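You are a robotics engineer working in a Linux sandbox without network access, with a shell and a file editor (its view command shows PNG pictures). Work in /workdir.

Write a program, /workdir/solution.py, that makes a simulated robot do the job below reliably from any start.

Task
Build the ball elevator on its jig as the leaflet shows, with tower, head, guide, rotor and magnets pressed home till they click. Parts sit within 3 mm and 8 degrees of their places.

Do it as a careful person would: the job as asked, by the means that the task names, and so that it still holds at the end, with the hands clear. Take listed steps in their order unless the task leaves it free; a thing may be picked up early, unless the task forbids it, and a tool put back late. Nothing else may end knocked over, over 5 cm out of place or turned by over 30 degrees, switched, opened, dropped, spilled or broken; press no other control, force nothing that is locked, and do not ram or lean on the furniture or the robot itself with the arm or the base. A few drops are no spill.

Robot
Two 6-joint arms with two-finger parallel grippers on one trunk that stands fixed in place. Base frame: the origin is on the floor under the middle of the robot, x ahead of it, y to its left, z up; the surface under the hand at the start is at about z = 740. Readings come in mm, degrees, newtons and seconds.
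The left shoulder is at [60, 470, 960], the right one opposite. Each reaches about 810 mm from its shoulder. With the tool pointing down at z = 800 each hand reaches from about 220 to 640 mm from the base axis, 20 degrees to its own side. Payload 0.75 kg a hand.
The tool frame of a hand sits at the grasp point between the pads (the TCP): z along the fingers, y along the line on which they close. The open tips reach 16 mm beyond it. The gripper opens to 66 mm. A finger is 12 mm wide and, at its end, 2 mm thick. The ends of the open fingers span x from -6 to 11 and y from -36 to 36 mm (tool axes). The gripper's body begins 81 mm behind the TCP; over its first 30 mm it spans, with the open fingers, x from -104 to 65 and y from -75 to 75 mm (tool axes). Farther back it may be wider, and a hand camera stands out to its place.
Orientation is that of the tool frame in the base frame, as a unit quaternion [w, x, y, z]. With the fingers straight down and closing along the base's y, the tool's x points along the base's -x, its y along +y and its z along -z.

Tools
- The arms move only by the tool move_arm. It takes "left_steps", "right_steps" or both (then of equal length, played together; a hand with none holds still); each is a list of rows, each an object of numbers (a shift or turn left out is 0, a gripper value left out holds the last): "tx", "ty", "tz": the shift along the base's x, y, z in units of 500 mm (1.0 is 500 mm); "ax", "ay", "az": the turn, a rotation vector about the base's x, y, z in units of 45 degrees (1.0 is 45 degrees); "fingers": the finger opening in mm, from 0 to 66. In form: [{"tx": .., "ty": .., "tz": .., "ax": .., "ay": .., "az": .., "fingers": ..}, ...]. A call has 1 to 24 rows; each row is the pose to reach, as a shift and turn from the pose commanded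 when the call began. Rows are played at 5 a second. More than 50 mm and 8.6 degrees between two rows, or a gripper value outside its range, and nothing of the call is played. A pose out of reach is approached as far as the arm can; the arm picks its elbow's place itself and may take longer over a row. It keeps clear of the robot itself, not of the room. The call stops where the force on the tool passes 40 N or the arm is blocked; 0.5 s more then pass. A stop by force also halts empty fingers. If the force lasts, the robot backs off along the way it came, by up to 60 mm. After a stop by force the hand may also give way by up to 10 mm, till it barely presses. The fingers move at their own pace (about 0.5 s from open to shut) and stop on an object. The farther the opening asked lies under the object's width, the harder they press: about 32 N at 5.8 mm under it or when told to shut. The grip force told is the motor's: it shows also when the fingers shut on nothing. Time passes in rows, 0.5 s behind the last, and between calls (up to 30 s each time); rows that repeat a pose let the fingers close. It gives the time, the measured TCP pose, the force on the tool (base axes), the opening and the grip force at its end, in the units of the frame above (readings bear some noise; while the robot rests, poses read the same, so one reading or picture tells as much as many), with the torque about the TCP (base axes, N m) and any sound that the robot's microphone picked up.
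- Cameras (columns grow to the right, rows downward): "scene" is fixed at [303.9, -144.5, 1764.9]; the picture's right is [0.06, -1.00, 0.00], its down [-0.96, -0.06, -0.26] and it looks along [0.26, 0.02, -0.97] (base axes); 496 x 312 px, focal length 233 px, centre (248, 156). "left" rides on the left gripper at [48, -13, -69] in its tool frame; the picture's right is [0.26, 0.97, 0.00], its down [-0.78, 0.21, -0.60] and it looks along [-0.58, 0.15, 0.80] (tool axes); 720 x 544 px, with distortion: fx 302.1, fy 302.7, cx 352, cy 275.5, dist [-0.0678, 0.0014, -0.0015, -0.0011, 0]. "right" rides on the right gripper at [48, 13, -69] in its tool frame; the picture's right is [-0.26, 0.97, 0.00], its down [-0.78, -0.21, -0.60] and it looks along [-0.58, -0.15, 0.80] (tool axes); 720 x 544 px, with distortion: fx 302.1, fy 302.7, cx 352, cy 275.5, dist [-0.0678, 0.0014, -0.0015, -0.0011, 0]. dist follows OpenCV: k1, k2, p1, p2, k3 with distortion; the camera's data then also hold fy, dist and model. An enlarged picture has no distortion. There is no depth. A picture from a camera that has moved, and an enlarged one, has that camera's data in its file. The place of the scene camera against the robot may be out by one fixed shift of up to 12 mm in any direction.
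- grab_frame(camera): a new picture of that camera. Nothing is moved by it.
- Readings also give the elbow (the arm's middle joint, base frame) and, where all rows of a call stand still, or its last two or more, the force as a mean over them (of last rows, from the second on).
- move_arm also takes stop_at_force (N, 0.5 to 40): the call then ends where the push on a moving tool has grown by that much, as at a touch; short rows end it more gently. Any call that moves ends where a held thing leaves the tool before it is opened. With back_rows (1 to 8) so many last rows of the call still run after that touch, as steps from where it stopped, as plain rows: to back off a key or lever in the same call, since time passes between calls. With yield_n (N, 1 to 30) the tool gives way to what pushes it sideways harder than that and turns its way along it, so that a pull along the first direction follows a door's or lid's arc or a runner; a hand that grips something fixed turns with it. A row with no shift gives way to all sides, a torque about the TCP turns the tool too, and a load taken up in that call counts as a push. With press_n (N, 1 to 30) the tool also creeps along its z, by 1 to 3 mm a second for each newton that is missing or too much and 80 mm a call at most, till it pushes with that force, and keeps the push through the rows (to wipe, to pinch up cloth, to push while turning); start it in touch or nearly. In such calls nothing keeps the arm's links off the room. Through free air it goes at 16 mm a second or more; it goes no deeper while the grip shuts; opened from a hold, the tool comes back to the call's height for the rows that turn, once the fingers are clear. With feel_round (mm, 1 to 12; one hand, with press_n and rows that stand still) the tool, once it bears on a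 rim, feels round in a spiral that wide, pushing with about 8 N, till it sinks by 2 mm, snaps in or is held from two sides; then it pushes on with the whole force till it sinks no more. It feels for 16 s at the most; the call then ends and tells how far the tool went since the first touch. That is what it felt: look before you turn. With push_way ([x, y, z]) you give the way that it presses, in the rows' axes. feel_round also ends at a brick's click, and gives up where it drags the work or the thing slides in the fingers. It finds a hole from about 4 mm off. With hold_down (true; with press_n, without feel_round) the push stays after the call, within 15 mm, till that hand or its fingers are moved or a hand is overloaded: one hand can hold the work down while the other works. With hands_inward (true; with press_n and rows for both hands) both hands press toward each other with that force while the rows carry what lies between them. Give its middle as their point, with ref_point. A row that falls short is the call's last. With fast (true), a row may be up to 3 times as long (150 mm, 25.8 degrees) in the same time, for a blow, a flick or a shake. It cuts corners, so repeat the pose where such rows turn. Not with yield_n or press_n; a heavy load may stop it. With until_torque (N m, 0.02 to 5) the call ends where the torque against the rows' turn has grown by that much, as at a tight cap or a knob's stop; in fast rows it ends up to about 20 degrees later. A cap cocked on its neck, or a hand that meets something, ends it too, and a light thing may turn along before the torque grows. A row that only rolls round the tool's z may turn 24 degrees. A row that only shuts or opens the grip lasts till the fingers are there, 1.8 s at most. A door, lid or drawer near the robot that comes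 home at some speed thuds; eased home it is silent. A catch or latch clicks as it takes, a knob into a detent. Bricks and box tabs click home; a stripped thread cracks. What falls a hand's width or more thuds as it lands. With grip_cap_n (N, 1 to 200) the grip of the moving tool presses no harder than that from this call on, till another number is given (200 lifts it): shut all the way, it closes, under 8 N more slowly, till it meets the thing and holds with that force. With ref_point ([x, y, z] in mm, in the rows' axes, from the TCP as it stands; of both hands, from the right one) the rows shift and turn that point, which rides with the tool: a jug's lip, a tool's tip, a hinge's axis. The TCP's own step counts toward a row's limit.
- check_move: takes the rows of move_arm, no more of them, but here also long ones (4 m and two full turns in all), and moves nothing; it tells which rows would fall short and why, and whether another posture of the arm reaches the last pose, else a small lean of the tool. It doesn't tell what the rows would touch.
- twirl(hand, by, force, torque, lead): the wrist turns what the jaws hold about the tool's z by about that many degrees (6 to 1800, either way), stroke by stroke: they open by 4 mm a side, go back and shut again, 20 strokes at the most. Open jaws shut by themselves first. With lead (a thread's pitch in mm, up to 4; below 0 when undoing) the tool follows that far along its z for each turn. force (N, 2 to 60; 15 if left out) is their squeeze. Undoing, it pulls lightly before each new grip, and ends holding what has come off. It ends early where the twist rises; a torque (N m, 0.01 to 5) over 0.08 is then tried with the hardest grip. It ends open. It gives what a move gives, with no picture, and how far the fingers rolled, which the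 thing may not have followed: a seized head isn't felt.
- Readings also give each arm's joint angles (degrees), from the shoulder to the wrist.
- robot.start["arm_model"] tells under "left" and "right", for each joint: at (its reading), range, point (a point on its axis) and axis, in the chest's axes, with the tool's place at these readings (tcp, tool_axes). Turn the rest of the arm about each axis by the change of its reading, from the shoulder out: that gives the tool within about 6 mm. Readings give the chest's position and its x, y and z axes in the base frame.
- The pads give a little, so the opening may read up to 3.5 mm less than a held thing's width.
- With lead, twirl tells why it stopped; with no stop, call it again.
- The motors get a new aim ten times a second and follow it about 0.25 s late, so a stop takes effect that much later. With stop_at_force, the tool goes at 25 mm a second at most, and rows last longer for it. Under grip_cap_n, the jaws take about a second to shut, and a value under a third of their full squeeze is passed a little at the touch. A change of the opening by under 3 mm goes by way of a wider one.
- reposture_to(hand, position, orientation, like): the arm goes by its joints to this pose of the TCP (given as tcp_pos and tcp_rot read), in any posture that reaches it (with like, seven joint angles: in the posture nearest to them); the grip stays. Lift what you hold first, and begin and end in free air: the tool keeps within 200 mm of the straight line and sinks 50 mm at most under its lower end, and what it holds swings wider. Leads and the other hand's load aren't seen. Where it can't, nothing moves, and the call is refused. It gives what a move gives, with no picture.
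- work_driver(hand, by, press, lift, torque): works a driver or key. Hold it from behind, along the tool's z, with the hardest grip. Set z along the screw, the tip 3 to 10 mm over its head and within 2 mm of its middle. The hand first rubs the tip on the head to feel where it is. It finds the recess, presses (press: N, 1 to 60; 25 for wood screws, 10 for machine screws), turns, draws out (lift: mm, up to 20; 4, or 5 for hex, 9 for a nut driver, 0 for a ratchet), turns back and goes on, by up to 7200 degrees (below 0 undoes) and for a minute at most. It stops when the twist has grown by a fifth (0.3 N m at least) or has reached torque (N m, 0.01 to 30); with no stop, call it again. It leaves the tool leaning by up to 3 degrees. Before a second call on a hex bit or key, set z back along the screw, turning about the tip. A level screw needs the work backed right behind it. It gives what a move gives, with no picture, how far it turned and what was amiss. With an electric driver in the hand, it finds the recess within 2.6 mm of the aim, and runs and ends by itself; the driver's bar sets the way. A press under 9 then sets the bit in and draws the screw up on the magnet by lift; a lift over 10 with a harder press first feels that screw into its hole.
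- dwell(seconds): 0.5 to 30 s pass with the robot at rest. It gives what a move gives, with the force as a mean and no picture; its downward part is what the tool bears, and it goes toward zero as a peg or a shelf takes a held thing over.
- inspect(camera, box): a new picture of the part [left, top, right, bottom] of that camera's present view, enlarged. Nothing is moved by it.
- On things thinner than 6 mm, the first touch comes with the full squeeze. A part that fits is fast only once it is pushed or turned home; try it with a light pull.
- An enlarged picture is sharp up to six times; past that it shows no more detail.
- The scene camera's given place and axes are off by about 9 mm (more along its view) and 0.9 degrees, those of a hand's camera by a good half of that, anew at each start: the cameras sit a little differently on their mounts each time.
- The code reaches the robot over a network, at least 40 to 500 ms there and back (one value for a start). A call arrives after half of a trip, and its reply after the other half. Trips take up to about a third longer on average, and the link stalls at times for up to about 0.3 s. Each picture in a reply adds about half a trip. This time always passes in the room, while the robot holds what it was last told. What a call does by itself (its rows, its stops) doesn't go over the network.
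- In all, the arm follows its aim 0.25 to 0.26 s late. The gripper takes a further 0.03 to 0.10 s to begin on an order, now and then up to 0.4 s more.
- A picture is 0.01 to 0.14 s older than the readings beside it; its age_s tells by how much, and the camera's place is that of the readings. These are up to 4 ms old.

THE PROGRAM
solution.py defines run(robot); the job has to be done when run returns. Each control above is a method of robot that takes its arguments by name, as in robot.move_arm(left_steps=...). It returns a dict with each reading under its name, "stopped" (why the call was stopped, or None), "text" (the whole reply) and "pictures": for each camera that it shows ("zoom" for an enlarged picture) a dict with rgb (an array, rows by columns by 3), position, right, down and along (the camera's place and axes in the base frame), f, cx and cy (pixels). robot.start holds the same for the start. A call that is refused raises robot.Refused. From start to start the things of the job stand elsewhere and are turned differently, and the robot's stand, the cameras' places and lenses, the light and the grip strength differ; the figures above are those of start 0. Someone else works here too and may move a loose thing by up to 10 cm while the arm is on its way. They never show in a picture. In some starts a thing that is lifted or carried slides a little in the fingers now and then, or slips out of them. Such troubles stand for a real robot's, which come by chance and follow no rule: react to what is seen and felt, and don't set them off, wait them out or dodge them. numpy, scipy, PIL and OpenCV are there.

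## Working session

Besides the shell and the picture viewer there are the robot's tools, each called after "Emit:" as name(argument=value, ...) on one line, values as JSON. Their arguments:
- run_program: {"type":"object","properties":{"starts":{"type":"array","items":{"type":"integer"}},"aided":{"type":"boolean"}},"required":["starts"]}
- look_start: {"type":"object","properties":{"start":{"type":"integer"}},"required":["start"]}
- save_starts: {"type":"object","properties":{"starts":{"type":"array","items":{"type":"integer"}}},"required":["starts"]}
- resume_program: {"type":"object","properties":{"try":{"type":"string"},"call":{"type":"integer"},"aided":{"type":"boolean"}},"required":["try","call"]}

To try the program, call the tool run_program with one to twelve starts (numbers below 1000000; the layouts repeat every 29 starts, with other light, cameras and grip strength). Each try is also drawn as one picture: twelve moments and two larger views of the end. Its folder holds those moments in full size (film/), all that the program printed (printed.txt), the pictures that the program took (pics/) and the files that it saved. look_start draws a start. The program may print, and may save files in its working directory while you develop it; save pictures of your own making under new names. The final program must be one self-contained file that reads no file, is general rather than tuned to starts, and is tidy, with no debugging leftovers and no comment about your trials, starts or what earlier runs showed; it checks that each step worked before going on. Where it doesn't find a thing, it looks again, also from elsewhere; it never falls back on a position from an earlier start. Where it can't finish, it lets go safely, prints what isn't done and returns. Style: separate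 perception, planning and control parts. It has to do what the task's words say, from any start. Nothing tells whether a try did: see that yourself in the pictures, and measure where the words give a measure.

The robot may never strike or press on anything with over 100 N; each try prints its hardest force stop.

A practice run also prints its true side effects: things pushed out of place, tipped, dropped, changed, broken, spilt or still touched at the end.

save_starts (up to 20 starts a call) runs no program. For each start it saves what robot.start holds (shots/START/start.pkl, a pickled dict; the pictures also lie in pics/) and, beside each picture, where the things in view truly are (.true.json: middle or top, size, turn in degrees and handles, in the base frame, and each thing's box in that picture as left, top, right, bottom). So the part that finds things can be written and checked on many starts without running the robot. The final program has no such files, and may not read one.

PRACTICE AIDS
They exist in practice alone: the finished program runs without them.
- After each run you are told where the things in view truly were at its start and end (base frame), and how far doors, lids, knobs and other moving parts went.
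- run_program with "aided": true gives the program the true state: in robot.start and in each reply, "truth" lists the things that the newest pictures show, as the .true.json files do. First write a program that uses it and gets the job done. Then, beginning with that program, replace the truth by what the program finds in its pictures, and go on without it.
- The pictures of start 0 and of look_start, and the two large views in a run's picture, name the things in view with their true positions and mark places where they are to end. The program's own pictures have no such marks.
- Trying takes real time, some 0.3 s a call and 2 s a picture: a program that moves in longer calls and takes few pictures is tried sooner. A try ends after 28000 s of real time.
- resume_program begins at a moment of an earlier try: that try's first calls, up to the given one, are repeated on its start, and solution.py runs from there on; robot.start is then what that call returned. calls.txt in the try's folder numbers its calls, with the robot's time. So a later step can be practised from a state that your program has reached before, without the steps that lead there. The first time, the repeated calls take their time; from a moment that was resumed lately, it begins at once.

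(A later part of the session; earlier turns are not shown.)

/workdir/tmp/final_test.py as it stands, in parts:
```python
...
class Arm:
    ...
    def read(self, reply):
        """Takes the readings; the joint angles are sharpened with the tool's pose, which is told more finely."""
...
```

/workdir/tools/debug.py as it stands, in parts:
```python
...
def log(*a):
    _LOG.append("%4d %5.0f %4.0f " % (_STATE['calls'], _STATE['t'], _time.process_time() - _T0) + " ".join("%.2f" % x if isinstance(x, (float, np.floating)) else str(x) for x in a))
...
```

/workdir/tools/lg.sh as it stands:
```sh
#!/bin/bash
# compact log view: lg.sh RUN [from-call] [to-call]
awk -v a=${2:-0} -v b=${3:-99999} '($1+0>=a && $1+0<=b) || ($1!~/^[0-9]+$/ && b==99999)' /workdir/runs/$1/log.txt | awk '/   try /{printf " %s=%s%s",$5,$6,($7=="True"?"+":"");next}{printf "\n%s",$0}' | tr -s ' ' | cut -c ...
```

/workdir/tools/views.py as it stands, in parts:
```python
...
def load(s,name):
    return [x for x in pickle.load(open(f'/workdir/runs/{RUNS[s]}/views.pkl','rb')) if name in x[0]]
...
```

```bash
cd /workdir; export OMP_NUM_THREADS=1
cat tools/ov.py | head -40; for s in 6 10; do echo == $s; python3 tools/ov.py 046_start$s 600 | cut -c1-2600; done
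```

```text
# overview of a run: ov.py RUN [from] [to]
import sys,re
a=sys.argv+['0','99999'][len(sys.argv)-2:];out=[];ne=0
for l in open(f'/workdir/runs/{a[1]}/log.txt'):
    w=l.split()
    if len(w)<4 or not w[0].isdigit() or not int(a[2])<=int(w[0])<=int(a[3]): continue
    c,t,k=w[0],w[1],w[3]
    if k in('PICK','PRESS','RAKE','MISSED'): out.append(f'| {c}@{t} {k[:5].lower()} {w[4][:3]}'+(w[5][0].upper() if k=='PICK' else ''))
    elif k=='SLIDE': out.append(f'| {c}@{t} slide')
    elif k=='SET': out.append('down')
    elif k=='SETBACK': out.append(f'!{c} '+' '.join(w[4:]).replace('the ','')[:26]+'!')
    elif k=='FED': out.append('h'+re.findall(r'-?\d+\.\d*',l)[2])
    elif k=='try' and w[4]=='>>': out.append(w[5])
print(' '.join(out))
== 6
down | 619@1083 pick guiR down | 649@1142 pick guiR SNAP,POP SNAP h0.5 | 696@1220 pick rotL down | 728@1278 pick rotR SNAP h-0.7 | 795@1384 pick magL down | 825@1443 pick magR POP SNAP h-0.4 POP SNAP h-0.1 POP h-0.1 | 901@1561 press hea | 929@1607 press gui POP SNAP | 953@1648 press mag POP SNAP | 998@1725 press rot POP SNAP | 1050@1814 pick magL down | 1080@1876 pick magR SNAP h-0.7 | 1148@1988 pick magL down | 1180@2048 pick magR h-2.7 h-3.2 h-2.7 POP h-3.2 !1297 a catch has let go! h6.2 h6.4 POP SNAP h11.2 POP,POP POP,SNAP h8.6 !1437 a catch has let go! down | 1509@2606 press hea
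== 10
SNAP h-0.9 | 621@1082 pick magL h0.7 h0.6 POP h-1.2 SNAP !711 a catch has let go! down | 745@1288 pick magL down | 774@1342 pick magL SNAP h-0.1 | 837@1451 pick magL SNAP h-0.6 | 905@1559 pick magL SNAP h3.5 POP h3.3 !1017 elevator isn't where it wa! !1143 rotor can't be found! !1237 rotor can't be found! !1329 rotor can't be found! !1409 rotor can't be found! !1486 rotor can't be found!
```

```bash
cd /workdir; export OMP_NUM_THREADS=1; W=330 tools/lg.sh 046_start6 838 901 | grep -v "line up.*q=[0-9/]*$" ; echo; W=330 tools/lg.sh 046_start10 640 711 | grep -v "line up.*q=[0-9/]*$"
```

```text
 q=94/92
 848 1483 126 line up 0.79 [-0.1 0.5 -0.1] [-0.2 0. -0.6 0.3 0.2 -0. ] ma2=82 ma0=57 ma1=88
 848 1483 127 STEADY head 1.25 [-0.5 0. -0.87] [-3. 4. 51.5]
 852 1493 128 line up 0.87 [ 0.4 -0.5 0.1] t=-1.5,.0,2.5 t=.2,.5,.8
 857 1500 128 line up 0.88 [-0.2 0.1 0.2] t=.3,.2,.1
 861 1508 128 gripped head 39.60 40.15 [ 0.27 -0.94 0.01 0.29 0.08 -0.03] q=92/92
 879 1526 130 line up 0.83 [ 0. 0.5 -0.3] 
 879 1526 130 FED magnet [-0.2 -0.2 -0.4 0.6 -0.5 -0.9] 7 3 >>=POP 0N=-1.5/0.9/-0.2 >>=SNAP q=99/98
 884 1530 130 line up 0.81 [-0.2 0.4 0. ] 
 884 1530 130 FED magnet [-0.1 -0.2 -0.1 1.2 -0.3 -0.9] 8 4 >>=POP 0N=-1.1/0.7/0.1 q=98/98
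 889 1534 131 line up 0.84 [-0.2 0.5 -0.1] 
 889 1534 131 FED magnet [-0. -0.1 -0.1 1.3 -0.3 -1.3] 8 5
 901 1561 133 audit 3 mot -1 z0.1 0.1/1 rot 97 z-0.1 0.1/0 gui 98 z0.5 0.9/1 cov 92 z0.1 0.2/1 tow 76 z-0.1 0.1/0 mag 87 z0.1 0.4/2 foo 86 z-0.1 0.4/1 hea 92 z0.3 0.3/0
 901 1561 133 SAVED 901
 901 1561 133 PRESS head [1.22 1.28]



 646 1127 92 line up 0.82 [-0.2 -0.9 0.3] [-0.1 0.2 -0.6 0.3 0.5 0. ] ma2=74 ma0=44 ma1=83
 646 1127 92 STEADY head 1.16 [-0.34 0. -0.94] [-3. 4. 51.5]
 650 1136 93 line up 0.89 [0.4 2.5 0.6] t=-.2,-.8,2.4 t=-2.3,.2,2.3 t=-.1,-.1,.2
 656 1146 94 line up 0.90 [0.1 1.7 0.6] t=.3,-.6,.6
 660 1153 94 gripped head 39.20 40.15 [ 0.15 0.95 -0.62 -0.1 0.14 0.12] q=36/90
 662 1154 94 hold magnet 8.40 [ 1.3 -0.4 -1.9 0.3 9.7 0.1]
 664 1154 95 line up 0.81 [ 0.3 -0.6 0.5] t=-1.0,.9,.4 t=.0,-.2,-.0 e=-.6,-.4,.5 e=-1.0,.4,-.2 e=-1.5,.7,-.9 t=-.1,-.1,-.1 e=-.4,-1.4,.1 e=-1.1,-.6,-.1 e=-1.7,-2.6,-3.1 0N=2.5/2.7/0.0 0N=1.3/2.5/0.0 0N=1.1/2.2/0.1 2N=0.0/2.1/0.2 2N=-0.4/2.2/0.3 3N=-0.5/1.9/0.3 w=-0.8/1.2 w=-1.1/-1.3 w=-1.1/-0.4 w=-0.6/0.6 q=97/-1
 687 1182 95 line up 0.75 [ 0.3 -0.9 0.3] 
 687 1182 95 FED magnet [-2. -0.3 0.7 -0.7 1.5 0.4] 4 0 0N=1.0/1.1/0.2 2N=0.7/1.2/0.3 4N=0.3/1.5/0.6 4N=0.0/1.4/0.8 w=-0.6/0.6 w=-0.9/-0.6 w=-0.9/0.0 w=-0.7/0.9 q=96/-1
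 699 1193 96 line up 0.78 [ 0. -0.8 0.2] 
 699 1193 96 FED magnet [-2. -0.5 0.6 -0.5 1.9 1.6] 4 0 0N=0.9/1.2/0.2 2N=0.5/1.3/0.3 >>=POP 4N=0.1/1.6/0.8 q=97/-1
 706 1200 96 line up 0.78 [ 0.2 -1. 0.4] 
 706 1200 96 FED magnet [-1.9 -0. -1.2 -0.6 2.3 2.5] 4 1 >>=SNAP
 711 1209 97 SETBACK a catch has let go
 711 1209 97 SAVED 711
```

```bash
cd /workdir; export OMP_NUM_THREADS=1; cat tools/lg.sh; W=330 tools/lg.sh 046_start6 862 878 ; cat > tmp/snd.py <<'EOF'
import pickle,sys,glob
from collections import Counter
C=Counter()
for r in sorted(glob.glob('/workdir/runs/046_*')):
    M=pickle.load(open(r+'/moves.pkl','rb'))
    for c,tag,k,rep in M:
        if rep.get('heard'): C[rep['heard']]+=1
print(C)
EOF
python3 tmp/snd.py; for s in 4 9 11 2 16 3 1 13 18; do echo == $s; python3 tools/ov.py 046_start$s 200 | cut -c1-1900; done
```

```text
#!/bin/bash
# compact log view: lg.sh RUN [from-call] [to-call]
awk -v a=${2:-0} -v b=${3:-99999} '($1+0>=a && $1+0<=b) || ($1!~/^[0-9]+$/ && b==99999)' /workdir/runs/$1/log.txt | awk '/   try /{printf " %s=%s%s",$5,$6,($7=="True"?"+":"");next}{printf "\n%s",$0}' | tr -s ' ' | cut -c1-${W:-220}; echo
 q=92/92
 865 1509 129 line up 0.80 [-0.2 0.7 -0. ] t=-.6,.8,-.6 t=-.5,.1,.1 e=1.2,-.4,-1.1 e=.5,-.1,-2.5 0N=3.2/0.9/-0.0 0N=1.8/0.9/0.0 0N=0.0/0.5/0.0 0N=-0.8/1.3/0.1 0N=-1.0/1.4/0.2 >>=POP 2N=-2.6/0.5/0.1 >>=SNAP q=95/97

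Counter({'snap': 118, 'pop': 53, 'pop, snap': 4, 'snap, snap': 2, 'thud': 1, 'snap, pop': 1, 'pop, pop': 1})
== 4
| 203@430 pick fooR down | 230@478 pick fooR h0.6 | 276@549 pick towR down | 306@604 pick towL SNAP h0. | 352@675 pick covR h0. | 405@749 pick motR h0.3 | 464@837 pick heaR SNAP h1.2 | 508@896 pick guiL SNAP h0.1 | 553@962 pick rotL down | 583@1019 pick rotR SNAP h-0.1 | 652@1124 pick magL down | 684@1193 pick magR SNAP h1. | 754@1308 pick magL down | 784@1369 pick magR h-0.4 h-0.4 POP SNAP h-0.3 SNAP h5.1 POP !902 magnet has turned in finge! down POP SNAP | 1012@1762 pick magR h-6.1 !1084 elevator isn't where it wa! down | 1138@1989 pick rotR SNAP h-0.2 | 1204@2090 pick magR !1253 stopped in row 5 (right ha! down | 1288@2256 pick magR POP h9.2 SNAP !1335 a catch has let go! down | 1369@2410 pick magR POP h11.7 SNAP !1420 a catch has let go! POP h11.9 SNAP !1472 a catch has let go! down | 1507@2677 pick magR
== 9
| 200@396 slide !222 stopped in row 1 (right ha! | 232@449 slide | 267@507 slide | 312@580 pick fooR !328 stopped in row 10 (right h! | 354@654 pick fooR h1.2 | 398@716 pick towR SNAP h0.2 | 446@781 pick covR down | 482@847 pick covL h-0. | 532@919 pick motR h1.2 | 580@985 pick heaR SNAP h0.6 | 626@1050 pick guiL down | 657@1103 pick guiL down | 686@1161 pick guiL SNAP h0.5 | 727@1217 pick rotL SNAP h0.1 | 794@1317 pick magL POP,SNAP h0.1 POP h0.1 SNAP !863 a catch has let go! | 884@1464 press hea | 912@1510 press mag POP SNAP | 959@1595 press gui | 987@1640 press rot | 1038@1723 pick magL POP SNAP h0.1 POP SNAP h0. POP h-0. POP | 1194@1966 press tow SNAP | 1222@2011 press rot POP SNAP !1381 cover can't be found! | 1401@2297 press mag POP SNAP | 1448@2372 pick magL POP h12.5 SNAP !1498 a catch has let go! down | 1530@2521 press hea POP SNAP | 1554@2563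 pick magL POP h12. SNAP !1602 a catch has let go! down
== 11
| 215@431 pick fooR h0.4 | 263@504 pick towR SNAP h0.2 | 311@569 pick covR down | 340@622 pick covR down | 376@684 pick covR h-0. | 427@767 pick motR h8.4 h0.9 | 502@873 pick heaR SNAP h0.4 | 551@951 pick guiL down | 585@1015 pick guiL SNAP h-0. | 629@1085 pick rotL SNAP h-0.6 | 695@1186 pick magL SNAP h0.1 | 761@1289 pick magL SNAP h-0.8 | 830@1402 pick magL POP h0.5 !899 a catch has let go! down | 932@1575 press mag POP SNAP | 973@1644 press hea | 1001@1690 press gui POP SNAP | 1079@1822 press hea | 1110@1872 pick magL h10.8 POP SNAP h6.6 !1169 magnet has turned in finge! down | 1202@2032 press hea | 1232@2079 pick magL h6. POP SNAP h7.5 POP SNAP POP h8.4 !1323 a catch has let go! !1501 cover can't be found! THUD !1505 stopped in row 6 (left han! | 1559@2653 press tow SNAP | 1584@2694 press hea
== 2
| 208@430 slide | 253@504 pick fooR h0.2 | 303@579 pick towR SNAP h0. | 351@658 pick covR down | 382@710 pick covR h0.2 | 441@802 pick motR h8.3 h7.8 h0.3 | 540@949 pick heaR SNAP h-0. | 586@1014 pick guiR down | 615@1064 pick guiR POP h7.9 SNAP h1.1 SNAP h0.3 | 682@1163 pick rotL SNAP h-1.1 | 750@1271 pick magL SNAP POP h-0.4 POP h-0.4 SNAP !814 a catch has let go! | 835@1425 press hea | 863@1475 press gui POP | 887@1513 press tow SNAP | 912@1556 press mag POP SNAP | 956@1632 press rot POP SNAP | 999@1716 press hea | 1027@1763 press gui POP SNAP | 1052@1801 pick magL SNAP h-0.1 | 1118@1907 pick magL SNAP h-0.6
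== 16
h5.1 h0.9 | 251@510 pick towR SNAP h-0. | 299@582 pick covR down | 331@644 pick covL h-0. | 379@723 pick motR h1.3 | 427@795 pick heaR SNAP h0.3 | 472@856 pick guiL down | 501@907 pick guiL SNAP h0. | 546@983 pick rotL SNAP h-0.5 | 613@1085 pick magL | 617@1098 misse mag | 638@1139 pick magL POP,SNAP h0. POP h0.2 !703 a catch has let go! | 724@1296 press hea | 754@1346 press mag POP SNAP | 795@1419 press gui POP SNAP POP | 818@1458 press hea SNAP | 849@1510 press rot | 897@1594 press gui POP SNAP | 921@1635 press mag POP SNAP | 963@1709 pick magL SNAP h-0.1 | 1026@1812 pick magL SNAP h0.3
== 3
| 216@466 pick fooR h0.9 | 264@547 pick towR SNAP h0.1 | 308@612 pick covR down | 337@668 pick covR h-0.4 | 389@746 pick motR h9. h8. h0.4 | 487@895 pick heaR SNAP h0.3 | 535@966 pick guiL SNAP h0.1 | 585@1051 pick rotL SNAP h-0.1 | 650@1154 pick magL POP,SNAP h0.5 h-0.1 h-0.4 | 759@1337 press tow SNAP | 786@1396 press hea | 818@1450 pick magL SNAP h-0.2 | 888@1566 pick magL POP SNAP h7.4 SNAP !961 magnet has turned in finge!
== 1
| 208@428 slide | 243@492 slide | 280@558 slide | 316@612 slide | 355@679 slide | 391@735 slide | 435@804 pick fooR h0.4 | 481@872 pick towR SNAP h-0.3 | 532@950 pick covR down | 566@1016 pick covL h-0.1 | 618@1090 pick motR h10.7 h1.2 | 677@1172 pick heaR SNAP h0. | 724@1237 pick guiL down | 756@1293 pick guiL SNAP h0.6 | 794@1358 pick rotL SNAP h-1.5 | 861@1459 pick magL SNAP h0.3 | 927@1559 pick magL h-5.2 h1.2 POP SNAP,SNAP h0.3 POP SNAP | 1039@1710 pick magL SNAP h0.8 POP SNAP
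== 13
| 217@469 pick fooR h0.6 | 265@548 pick towR SNAP h-0.1 | 311@622 pick covR down | 341@685 pick covR h-0.2 | 391@756 pick motR h-0.1 | 440@838 pick heaR SNAP h5. h0.4 | 508@938 press foo | 540@992 pick guiR down | 567@1040 pick guiR down | 597@1102 pick guiR SNAP h0.1 | 642@1182 pick rotR SNAP h-0.5 | 711@1310 pick magL down | 744@1382 pick magR | 760@1426 misse mag | 768@1447 pick magR down | 799@1519 pick magR POP SNAP,SNAP h-0.4 | 868@1648 pick magR SNAP h-0.4 | 936@1772 pick magR SNAP h0.
== 18
h0.4 | 219@436 pick towR SNAP h-0.3 | 262@493 pick covR h-0.3 | 317@577 pick motR h7.8 h-0.1 | 386@675 pick heaR SNAP h0.2 | 433@735 pick guiR SNAP h0.1 | 476@795 pick rotL SNAP h-1.1 | 544@894 pick magL SNAP h-0.6 | 607@987 pick magL SNAP h0.1 | 671@1084 pick magR !698 elevator can't be held! !728 elevator can't be held! down | 763@1284 pick magR !788 elevator can't be held! !820 elevator can't be held! down | 860@1510 pick magL SNAP h-0.5
```

```bash
cd /workdir; export OMP_NUM_THREADS=1; cat > tmp/pops.py <<'EOF'
import sys,glob,re
R=sys.argv[1];want=sys.argv[2].split(',')
for r in sorted(glob.glob(f'/workdir/runs/{R}_*')):
    L=open(r+'/log.txt').read().split('\n');cur=[];head='';st=''
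    def flush(end):
        global cur
        if any('POP' in c for c in cur) or (len(sys.argv)>3 and any('N' in c for c in cur)):
            if head.split(':')[1] in want: print(r.split('start')[1],head,st,' '.join(cur[-13:]),end)
        cur=[]
    for l in L:
        w=l.split()
        if len(w)<4 or not w[0].isdigit(): continue
        if w[3] in('PICK','PRESS'): flush('');head=w[0]+':'+w[3][1].lower()+w[4][:3];st=''
        elif w[3]=='STEADY': st=w[4][0]
        elif w[3]=='gripped': flush('grip')
        elif w[3]=='FED': flush('h'+re.findall(r'-?\d+\.\d*',l)[2])
        elif w[3]=='audit': flush('')
        elif w[3]=='try':
            if w[4]=='>>': cur.append(w[5])
            elif w[4]=='e': cur.append('e'+w[5].split(',')[-1])
            elif w[4]=='w': cur.append('w'+w[5].split('/')[0])
            elif w[4].endswith('N'): p=w[5].split('/');cur.append(w[4]+p[0]+('/'+p[2] if len(p)>2 and abs(float(p[2]))>.35 else ''))
    flush('')
EOF
python3 tmp/pops.py 046 imag all | cut -c1-170
```

```text
Traceback (most recent call last):
  File "/workdir/tmp/pops.py", line 15, in <module>
    elif w[3]=='gripped': flush('grip')
                          ~~~~~^^^^^^^^
  File "/workdir/tmp/pops.py", line 8, in flush
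    if head.split(':')[1] in want: print(r.split('start')[1],head,st,' '.join(cur[-13:]),end)
       ~~~~~~~~~~~~~~~^^^
IndexError: list index out of range
```

```bash
cd /workdir; python3 tmp/pops.py 046 rmag,rrot,rgui,rhea,rtow all | cut -c1-170; python3 tmp/pops.py 046 irot,igui,itow,ihea all | awk '{printf "%s %s %s %s %s %s %s\n",$1,$2,$(NF-4),$(NF-3),$(NF-2),$(NF-1),$NF}' | sort -t: -k2,2.4 -s | sort -s -k2.5,2.9 | paste - - | column -t -s$'\t'| cut -c1-170
```

```text
Traceback (most recent call last):
  File "/workdir/tmp/pops.py", line 15, in <module>
    elif w[3]=='gripped': flush('grip')
                          ~~~~~^^^^^^^^
  File "/workdir/tmp/pops.py", line 8, in flush
    if head.split(':')[1] in want: print(r.split('start')[1],head,st,' '.join(cur[-13:]),end)
       ~~~~~~~~~~~~~~~^^^
IndexError: list index out of range
bash: column: command not found
Traceback (most recent call last):
  File "/workdir/tmp/pops.py", line 15, in <module>
    elif w[3]=='gripped': flush('grip')
                          ~~~~~^^^^^^^^
  File "/workdir/tmp/pops.py", line 8, in flush
    if head.split(':')[1] in want: print(r.split('start')[1],head,st,' '.join(cur[-13:]),end)
       ~~~~~~~~~~~~~~~^^^
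IndexError: list index out of range
```

```bash
cd /workdir; sed -i "s/head='';st=''/head=':';st=''/" tmp/pops.py; python3 tmp/pops.py 046 imag all | cut -c1-170
```

```text
1 861:imag h e-.7 e-1.7 0N3.8 0N2.8 0N1.8 0N1.1 0N0.8 SNAP 2N-0.6 h0.3
1 927:imag h e-.7 e-2.2 0N3.1 0N1.6 0N0.2 0N-1.4 0N-2.9 0N-4.2 w-6.3 w-6.9 w-7.2 w-7.3 h-5.2
1 927:imag h e-.7 e-2.1 0N3.4 0N2.0 0N0.1 0N-1.3 0N-2.7 0N-3.9 0N-6.4 w-8.7 w-8.5 w-8.8 w-9.4 h1.2
1 927:imag h 0N0.6 0N0.5 2N-0.5 2N-0.9 4N-1.4 4N-1.8 4N-2.3 4N-2.5 w-3.2 w-3.3 POP w-3.5 SNAP,SNAP h0.3
1 927:imag h POP SNAP 
1 1039:imag h e-.6 e-1.3 e-3.9 0N1.3 0N0.1 0N-1.0 0N-1.9 0N-1.8 SNAP 2N-3.0 h0.8
1 1039:imag h POP SNAP 
10 621:imag h e.1 e-.1 e-3.1 0N2.5 0N1.3 0N1.1 2N0.0 2N-0.4 3N-0.5 w-0.8 w-1.1 w-1.1 w-0.6 h0.7
10 621:imag h 0N1.0 2N0.7 4N0.3/0.6 4N0.0/0.8 w-0.6 w-0.9 w-0.9 w-0.7 h0.6
10 621:imag h 0N0.9 2N0.5 POP 4N0.1/0.8 h-1.2
10 621:imag h SNAP 
10 621:imag h 0N9.3 0N6.6 0N6.4 2N6.3 
10 745:imag  0N7.2 0N7.0 2N6.8 
10 774:imag h e.0 e-2.3 0N3.0 0N1.5 0N0.7 SNAP 0N-0.5 h-0.1
10 837:imag h e-.1 e-1.8 0N3.9 0N3.5 2N1.4 1N-0.4 1N-2.0 SNAP 1N-3.3/0.4 h-0.6
10 905:imag h e-.3 e-1.5 e-5.0 0N1.0 0N-0.1/0.4 0N-0.7/0.4 0N-0.9/0.4 2N-2.7/0.4 SNAP 2N-3.2 h3.5
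10 905:imag h e.1 e-1.2 e-4.0 0N1.4 0N1.2 2N-0.6 2N-1.4 2N-3.0 2N-4.1 w-5.2 w-5.7 w-6.0 w-6.1 h3.3
10 905:imag h e-2.0 0N3.4 0N2.3 0N0.9 0N-0.1 0N-1.3 0N-2.4 0N-3.6 0N-4.3 w-7.1 w-7.6 w-7.9 w-8.6 
11 695:imag h e-.5 e-2.3 0N3.5 0N2.7 0N1.9 0N1.1 0N0.9 SNAP 2N-0.5 h0.1
11 761:imag h e.2 e-1.8 0N4.0 0N2.9 0N2.0 0N1.5 0N0.7 0N0.0 0N-0.5 SNAP 0N-0.7/0.4 h-0.8
11 830:imag h 0N3.2 0N2.0 0N0.5 0N-0.5 0N-1.5 0N-2.1 0N-2.4 2N-3.6 2N-3.7 3N-4.2 w-4.5 POP w-4.9 h0.5
11 830:imag h 0N6.1 0N5.9 2N5.5 2N5.5 
11 1110:imag h POP SNAP e-.1 h6.6
11 1110:imag h 0N7.6 0N6.0 0N6.0 2N6.1 
11 1232:imag h POP SNAP h7.5
11 1232:imag h POP SNAP POP e1.7 h8.4
13 711:imag  0N7.9 0N6.9 0N5.8 0N5.5 2N5.4 
13 768:imag  0N6.2 0N4.3 0N2.7 0N2.5 2N2.2 
13 799:imag h e-.7 e-1.9 0N3.8 0N2.3 0N1.7 0N0.2 0N-0.3 POP 0N-1.0/0.5 SNAP,SNAP h-0.4
13 868:imag h e-.9 e-1.8 0N3.4 0N2.6 0N1.3 0N-0.0 0N-1.2 0N-2.3 SNAP 0N-3.3 h-0.4
13 936:imag h e-1.1 e-2.6 0N3.2 0N2.6 0N1.6 0N0.9 0N-0.1 0N-0.9 0N-1.9 SNAP 0N-2.7 h0.
15 602:imag h e.0 e-1.6 0N3.5 0N2.5 0N0.8 0N-0.1 0N-0.4 SNAP 2N-1.9 h0.4
15 670:imag h e-.4 e-1.9 0N4.0 0N2.8 0N1.6 0N1.1 2N-1.9/0.6 SNAP 1N-2.8/1.0 h-0.4
15 736:imag h e-.4 e-1.3 e-4.6 0N0.6 0N-0.1 0N-0.3 SNAP 2N-1.8 h-0.2
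16 638:imag h e-.6 e-2.4 0N2.4 0N1.4 0N0.9 0N0.5 POP,SNAP 2N-0.6/0.4 h0.
16 638:imag h POP 0N0.2 h0.2
16 963:imag h e.2 e-1.7 0N4.7 2N1.4 1N-0.9 SNAP 0N-1.8 h-0.1
16 1026:imag h e-.3 e-1.9 0N3.7 0N3.1 0N2.3 0N1.7 0N0.9 0N0.5 2N-1.0 SNAP 2N-1.8 h0.3
18 544:imag h e-.4 e-1.9 0N3.5 0N3.1 2N1.2 2N-0.3 SNAP 2N-1.6 h-0.6
18 607:imag h e-.7 e-1.7 0N3.4 0N1.6 0N-0.3 0N-1.7 SNAP 0N-2.9 h0.1
18 671:imag t 0N5.9 0N5.3 0N5.2 2N5.0 
18 763:imag t 0N7.1 0N6.1 0N5.4 0N5.4 2N5.4 
18 860:imag h e-.1 e-1.2 e-3.9 0N1.3 0N0.7 0N0.2 2N-1.2 SNAP 2N-2.3 h-0.5
2 750:imag h e-.6 e-3.0 0N2.7 SNAP 0N1.5 POP h-0.4
2 750:imag h POP 0N-0.7/0.6 h-0.4
2 750:imag h SNAP 
2 1052:imag h e-.9 e-2.0 0N3.3 0N1.9 0N0.8 0N-0.2 SNAP 0N-1.0 h-0.1
2 1118:imag h e-.8 e-2.0 0N3.7 0N2.3 0N0.6 0N-0.4 0N-2.0 SNAP 0N-3.1 h-0.6
3 650:imag h e-.3 e-2.4 0N3.2 0N2.3 0N1.7 0N1.4 POP,SNAP 2N-0.2 h0.5
3 650:imag h 0N1.0/0.5 2N0.4/0.8 2N0.1/0.8 4N-0.6/0.9 4N-1.0 4N-1.3 w-1.8 w-2.2 w-2.2 w-2.5 h-0.1
3 650:imag h 0N0.2/0.7 2N-0.3/1.1 2N-0.7/1.2 4N-1.6/1.3 4N-2.3/0.5 4N-3.2/0.4 4N-3.9 4N-4.3 w-5.3 w-5.7 w-5.9 w-6.1 h-0.4
3 818:imag h e-.3 e-1.6 0N4.3 0N3.7 0N3.0 0N2.2 0N0.9 0N0.2 0N-0.3 2N-2.4 SNAP 1N-3.2 h-0.2
3 888:imag h e-4.6 0N1.4 0N1.1 2N-0.9 1N-2.2 1N-2.6 3N-3.4 3N-4.1 w-4.7 w-5.2 POP w-5.4 SNAP h7.4
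3 888:imag h SNAP 
4 652:imag  0N6.3 0N5.5 0N5.5 2N5.5 
4 684:imag h e-.5 e-2.1 0N4.2 2N2.9 2N2.3 2N-1.4 1N-2.0 1N-2.6 1N-2.7 SNAP 3N-3.6 h1.
4 754:imag  0N7.7 0N5.9 0N6.0 2N5.8 
4 784:imag h 0N3.6 0N2.3 0N1.2 0N0.0 0N-1.2 0N-2.9 0N-3.5 0N-3.6 2N-5.0 w-5.5 w-6.1 w-6.0 w-5.4 h-0.4
4 784:imag h 0N-3.0 0N-3.1/0.4 2N-4.1/0.5 w-4.4 w-4.9 w-5.0 w-4.8 h-0.4
4 784:imag h 0N-2.6 2N-3.1/0.7 4N-4.1/0.6 w-4.5 POP w-4.9 SNAP h-0.3
4 784:imag h e-.9 e-2.1 0N3.8 0N2.9 0N2.2 0N1.7 2N-2.1 1N-3.8 1N-5.1/0.4 SNAP w-6.1 h5.1
4 784:imag h POP 
4 784:imag h 0N14.9 2N14.9 POP SNAP 
4 1012:imag h e-.2 e-2.4 0N3.0 0N1.9 0N0.7 0N-0.8 0N-2.6 0N-4.0 0N-5.8 w-10.3 w-10.2 w-10.7 w-10.3 h-6.1
4 1012:imag h 0N8.6 2N8.6 
4 1204:imag h 0N6.6 0N6.5 2N6.3 
4 1288:imag h POP e2.5 h9.2
4 1288:imag h SNAP 
4 1288:imag h 0N5.9 0N5.8 2N5.9 
4 1369:imag h POP h11.7
4 1369:imag h SNAP 
4 1369:imag h POP h11.9
4 1369:imag h SNAP 
4 1369:imag h 0N7.1 0N5.3 0N5.0 2N4.9 
6 795:imag  0N6.1 0N6.1 2N6.0 
6 825:imag h e-1.1 e-2.5 0N3.2 0N1.8 0N0.0 0N-0.8 0N-1.0 POP 2N-2.6 SNAP h-0.4
6 825:imag h POP 0N-1.5 SNAP h-0.1
6 825:imag h POP 0N-1.1 h-0.1
6 1050:imag  0N4.1 0N3.8 2N3.5 
6 1080:imag h e-.7 e-2.5 0N2.6 0N1.0 0N-0.3 0N-1.5 0N-2.8 SNAP 0N-3.9 h-0.7
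6 1148:imag  0N8.6 0N7.3 0N5.8 0N5.6 2N5.4 
6 1180:imag h e-2.3 0N2.1 0N0.8 0N0.2 0N-0.5 0N-0.8 2N-1.8 2N-3.1 2N-4.4 w-6.5 w-7.6 w-7.2 w-7.1 h-2.7
6 1180:imag h 0N-3.8 0N-4.0 w-5.4 w-5.7 w-6.2 w-6.3 h-3.2
6 1180:imag h 0N2.3 0N1.3 0N0.4 0N-0.2 0N-0.2 2N-1.6 2N-2.6 2N-3.9 2N-5.4 w-7.0 w-7.5 w-7.4 w-7.5 h-2.7
6 1180:imag h 0N-3.4 0N-3.5 2N-4.5 w-5.6 w-6.0 w-5.9 w-6.2 POP h-3.2
6 1180:imag h e.9 e-.3 e-1.6 0N4.8/0.7 2N4.5/0.8 3N3.8/1.1 3N3.5/1.2 3N3.2/1.3 w1.9 w1.5 POP w1.1 SNAP h11.2
6 1180:imag h POP,POP POP,SNAP h8.6
6 1180:imag h 0N8.5 0N7.5 0N6.5 0N6.3 2N6.2 
9 794:imag h e-.1 e-2.0 0N3.5 0N2.5 0N1.9 0N1.0 0N0.8 POP,SNAP 2N-0.8 h0.1
9 794:imag h POP 0N0.3 h0.1
9 794:imag h SNAP 
9 1038:imag h e-2.4 0N3.2 0N2.4 0N1.0 0N-0.4 0N-1.0/0.4 0N-2.0/0.5 0N-2.3/0.6 2N-3.9/0.5 2N-4.5/0.8 POP w-5.6 SNAP h0.1
9 1038:imag h 0N1.0/0.9 2N0.0/0.9 2N-0.4/1.1 4N-0.8/0.9 4N-1.0/0.9 POP w-1.9 SNAP h0.
9 1038:imag h 0N0.7 2N-0.1 2N-0.5/0.5 4N-1.4/0.9 4N-1.7/1.0 5N-1.9/1.0 POP w-2.9 h-0.
9 1038:imag h POP 
9 1448:imag h POP h12.5
9 1448:imag h SNAP 
9 1448:imag h 0N6.0 0N5.9 2N5.9 
9 1554:imag h POP h12.
9 1554:imag h SNAP 
9 1554:imag h 0N6.8 0N5.8 0N5.7 2N5.7 
```

```bash
cd /workdir; python3 tmp/pops.py 046 rmag,rrot,rgui,rhea,rtow all | cut -c1-150
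```

```text
11 932:rmag h 0N2.5 0N2.2 POP 2N1.4 SNAP 
11 973:rhea  0N-0.2 2N-0.3 4N-0.2 7N-0.3 11N-0.4 15N-0.6 16N-0.6 
11 1001:rgui  POP grip
11 1001:rgui  0N2.7 2N2.3 4N2.4 7N2.3 8N2.2 SNAP 
11 1079:rhea  0N-0.2 2N-0.3 4N-0.3 7N-0.9 7N-1.0 11N-1.2 15N-1.3 16N-1.3 
11 1202:rhea  0N-0.4 2N-0.4 4N-0.5 7N-0.9 11N-1.2 15N-1.4 16N-1.4 
11 1559:rtow  0N1.1 2N-0.1 2N-0.3 4N-0.5 SNAP 7N-1.9 
16 724:rhea  0N0.1 2N0.1 4N0.0 7N0.0 11N0.0 15N0.0 16N-0.1 
16 754:rmag h 0N3.1 2N0.8 1N0.1 POP 1N-0.1 SNAP 
16 795:rgui  POP grip
16 795:rgui  0N2.2 2N2.2 4N2.1 SNAP 7N2.2 POP 
16 818:rhea  SNAP grip
16 818:rhea  0N1.0 2N1.0 4N1.0 7N0.3 7N0.2 11N0.2 15N0.1 16N0.1 
16 849:rrot h 0N-0.3 2N-0.5 4N-0.9 6N-1.1 w-1.3 w-1.9 w-1.3 w-1.5 
16 897:rgui  0N2.6 2N2.2 4N2.0 7N1.8 8N1.8 POP SNAP 
16 921:rmag h 0N2.1 0N2.0 POP 2N1.5 SNAP 
2 835:rhea  0N-0.1 2N-0.2 4N-0.3 7N-0.3 11N-0.4 15N-0.9 15N-0.9 16N-0.9 
2 863:rgui  0N0.7 0N0.2 0N0.1 POP 2N-0.3 
2 887:rtow  SNAP grip
2 887:rtow  0N0.0 2N-0.1 4N0.2 7N0.0 10N0.0 
2 912:rmag h 0N3.2 2N1.2 1N0.7 3N0.2 4N-0.7 POP 4N-1.3/0.5 SNAP 
2 956:rrot h POP 0N-0.7/0.4 SNAP 
2 999:rhea  0N-0.3 2N-0.4 4N-0.4 7N-0.3 11N-0.3 15N-0.4 16N-0.4 
2 1027:rgui  0N1.0 0N0.8 2N0.7 POP 4N0.6 SNAP 
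3 759:rtow  0N1.6 2N0.2 2N-0.3 SNAP 2N-0.4 
3 786:rhea  0N1.7 2N1.3 4N0.8 7N0.2 7N0.1 11N-0.1 15N-0.2 16N-0.7 16N-0.7 
6 901:rhea  0N-0.4 2N-0.3 4N-0.5 7N-0.6 11N-0.7 15N-0.7 16N-0.8 
6 929:rgui  0N1.4 0N1.0 POP 2N0.6 SNAP 
6 953:rmag h 0N1.3 0N0.3 0N0.0 2N-1.0 2N-1.3 4N-1.8 POP 4N-2.7 SNAP 
6 998:rrot h 0N0.2 2N-0.3 2N-0.5 4N-0.6 6N-1.2/0.4 6N-1.4/0.6 w-1.9 w-2.2 w-2.4 w-2.2 POP SNAP 
6 1509:rhea  0N-0.1 0N-0.2 2N-0.8 2N-0.9 4N-1.1 7N-1.3 11N-1.5 15N-1.7 16N-2.2 16N-2.2 
9 884:rhea  0N-0.1 2N-0.2 4N-0.4 7N-0.3 11N-0.5 15N-0.6 16N-0.6 
9 912:rmag h 0N0.8 0N0.2 0N-0.0 POP 2N-0.9/0.4 SNAP 
9 959:rgui  0N0.5 0N0.4 2N0.2 4N0.2 7N-0.1 8N-0.1 
9 987:rrot h 0N-0.1 2N-0.4 4N-1.0/0.4 4N-1.0/0.5 6N-1.1/0.6 w-1.5 w-1.6 w-1.5 w-1.8 
9 1194:rtow  0N1.8 2N0.5 2N0.5 4N0.3 7N0.2 SNAP 10N-1.3 
9 1222:rrot h 0N-0.1 2N-0.7 2N-0.7 4N-0.8 6N-0.9/0.7 w-1.8 w-2.0 w-1.8 w-2.1 POP SNAP 
9 1401:rmag h 0N2.5 0N2.2 2N-0.8 1N-1.8 1N-2.3 1N-2.9 1N-2.9 3N-4.2 w-5.0 POP w-5.3 SNAP 
9 1530:rhea  POP SNAP 0N0.3 
```

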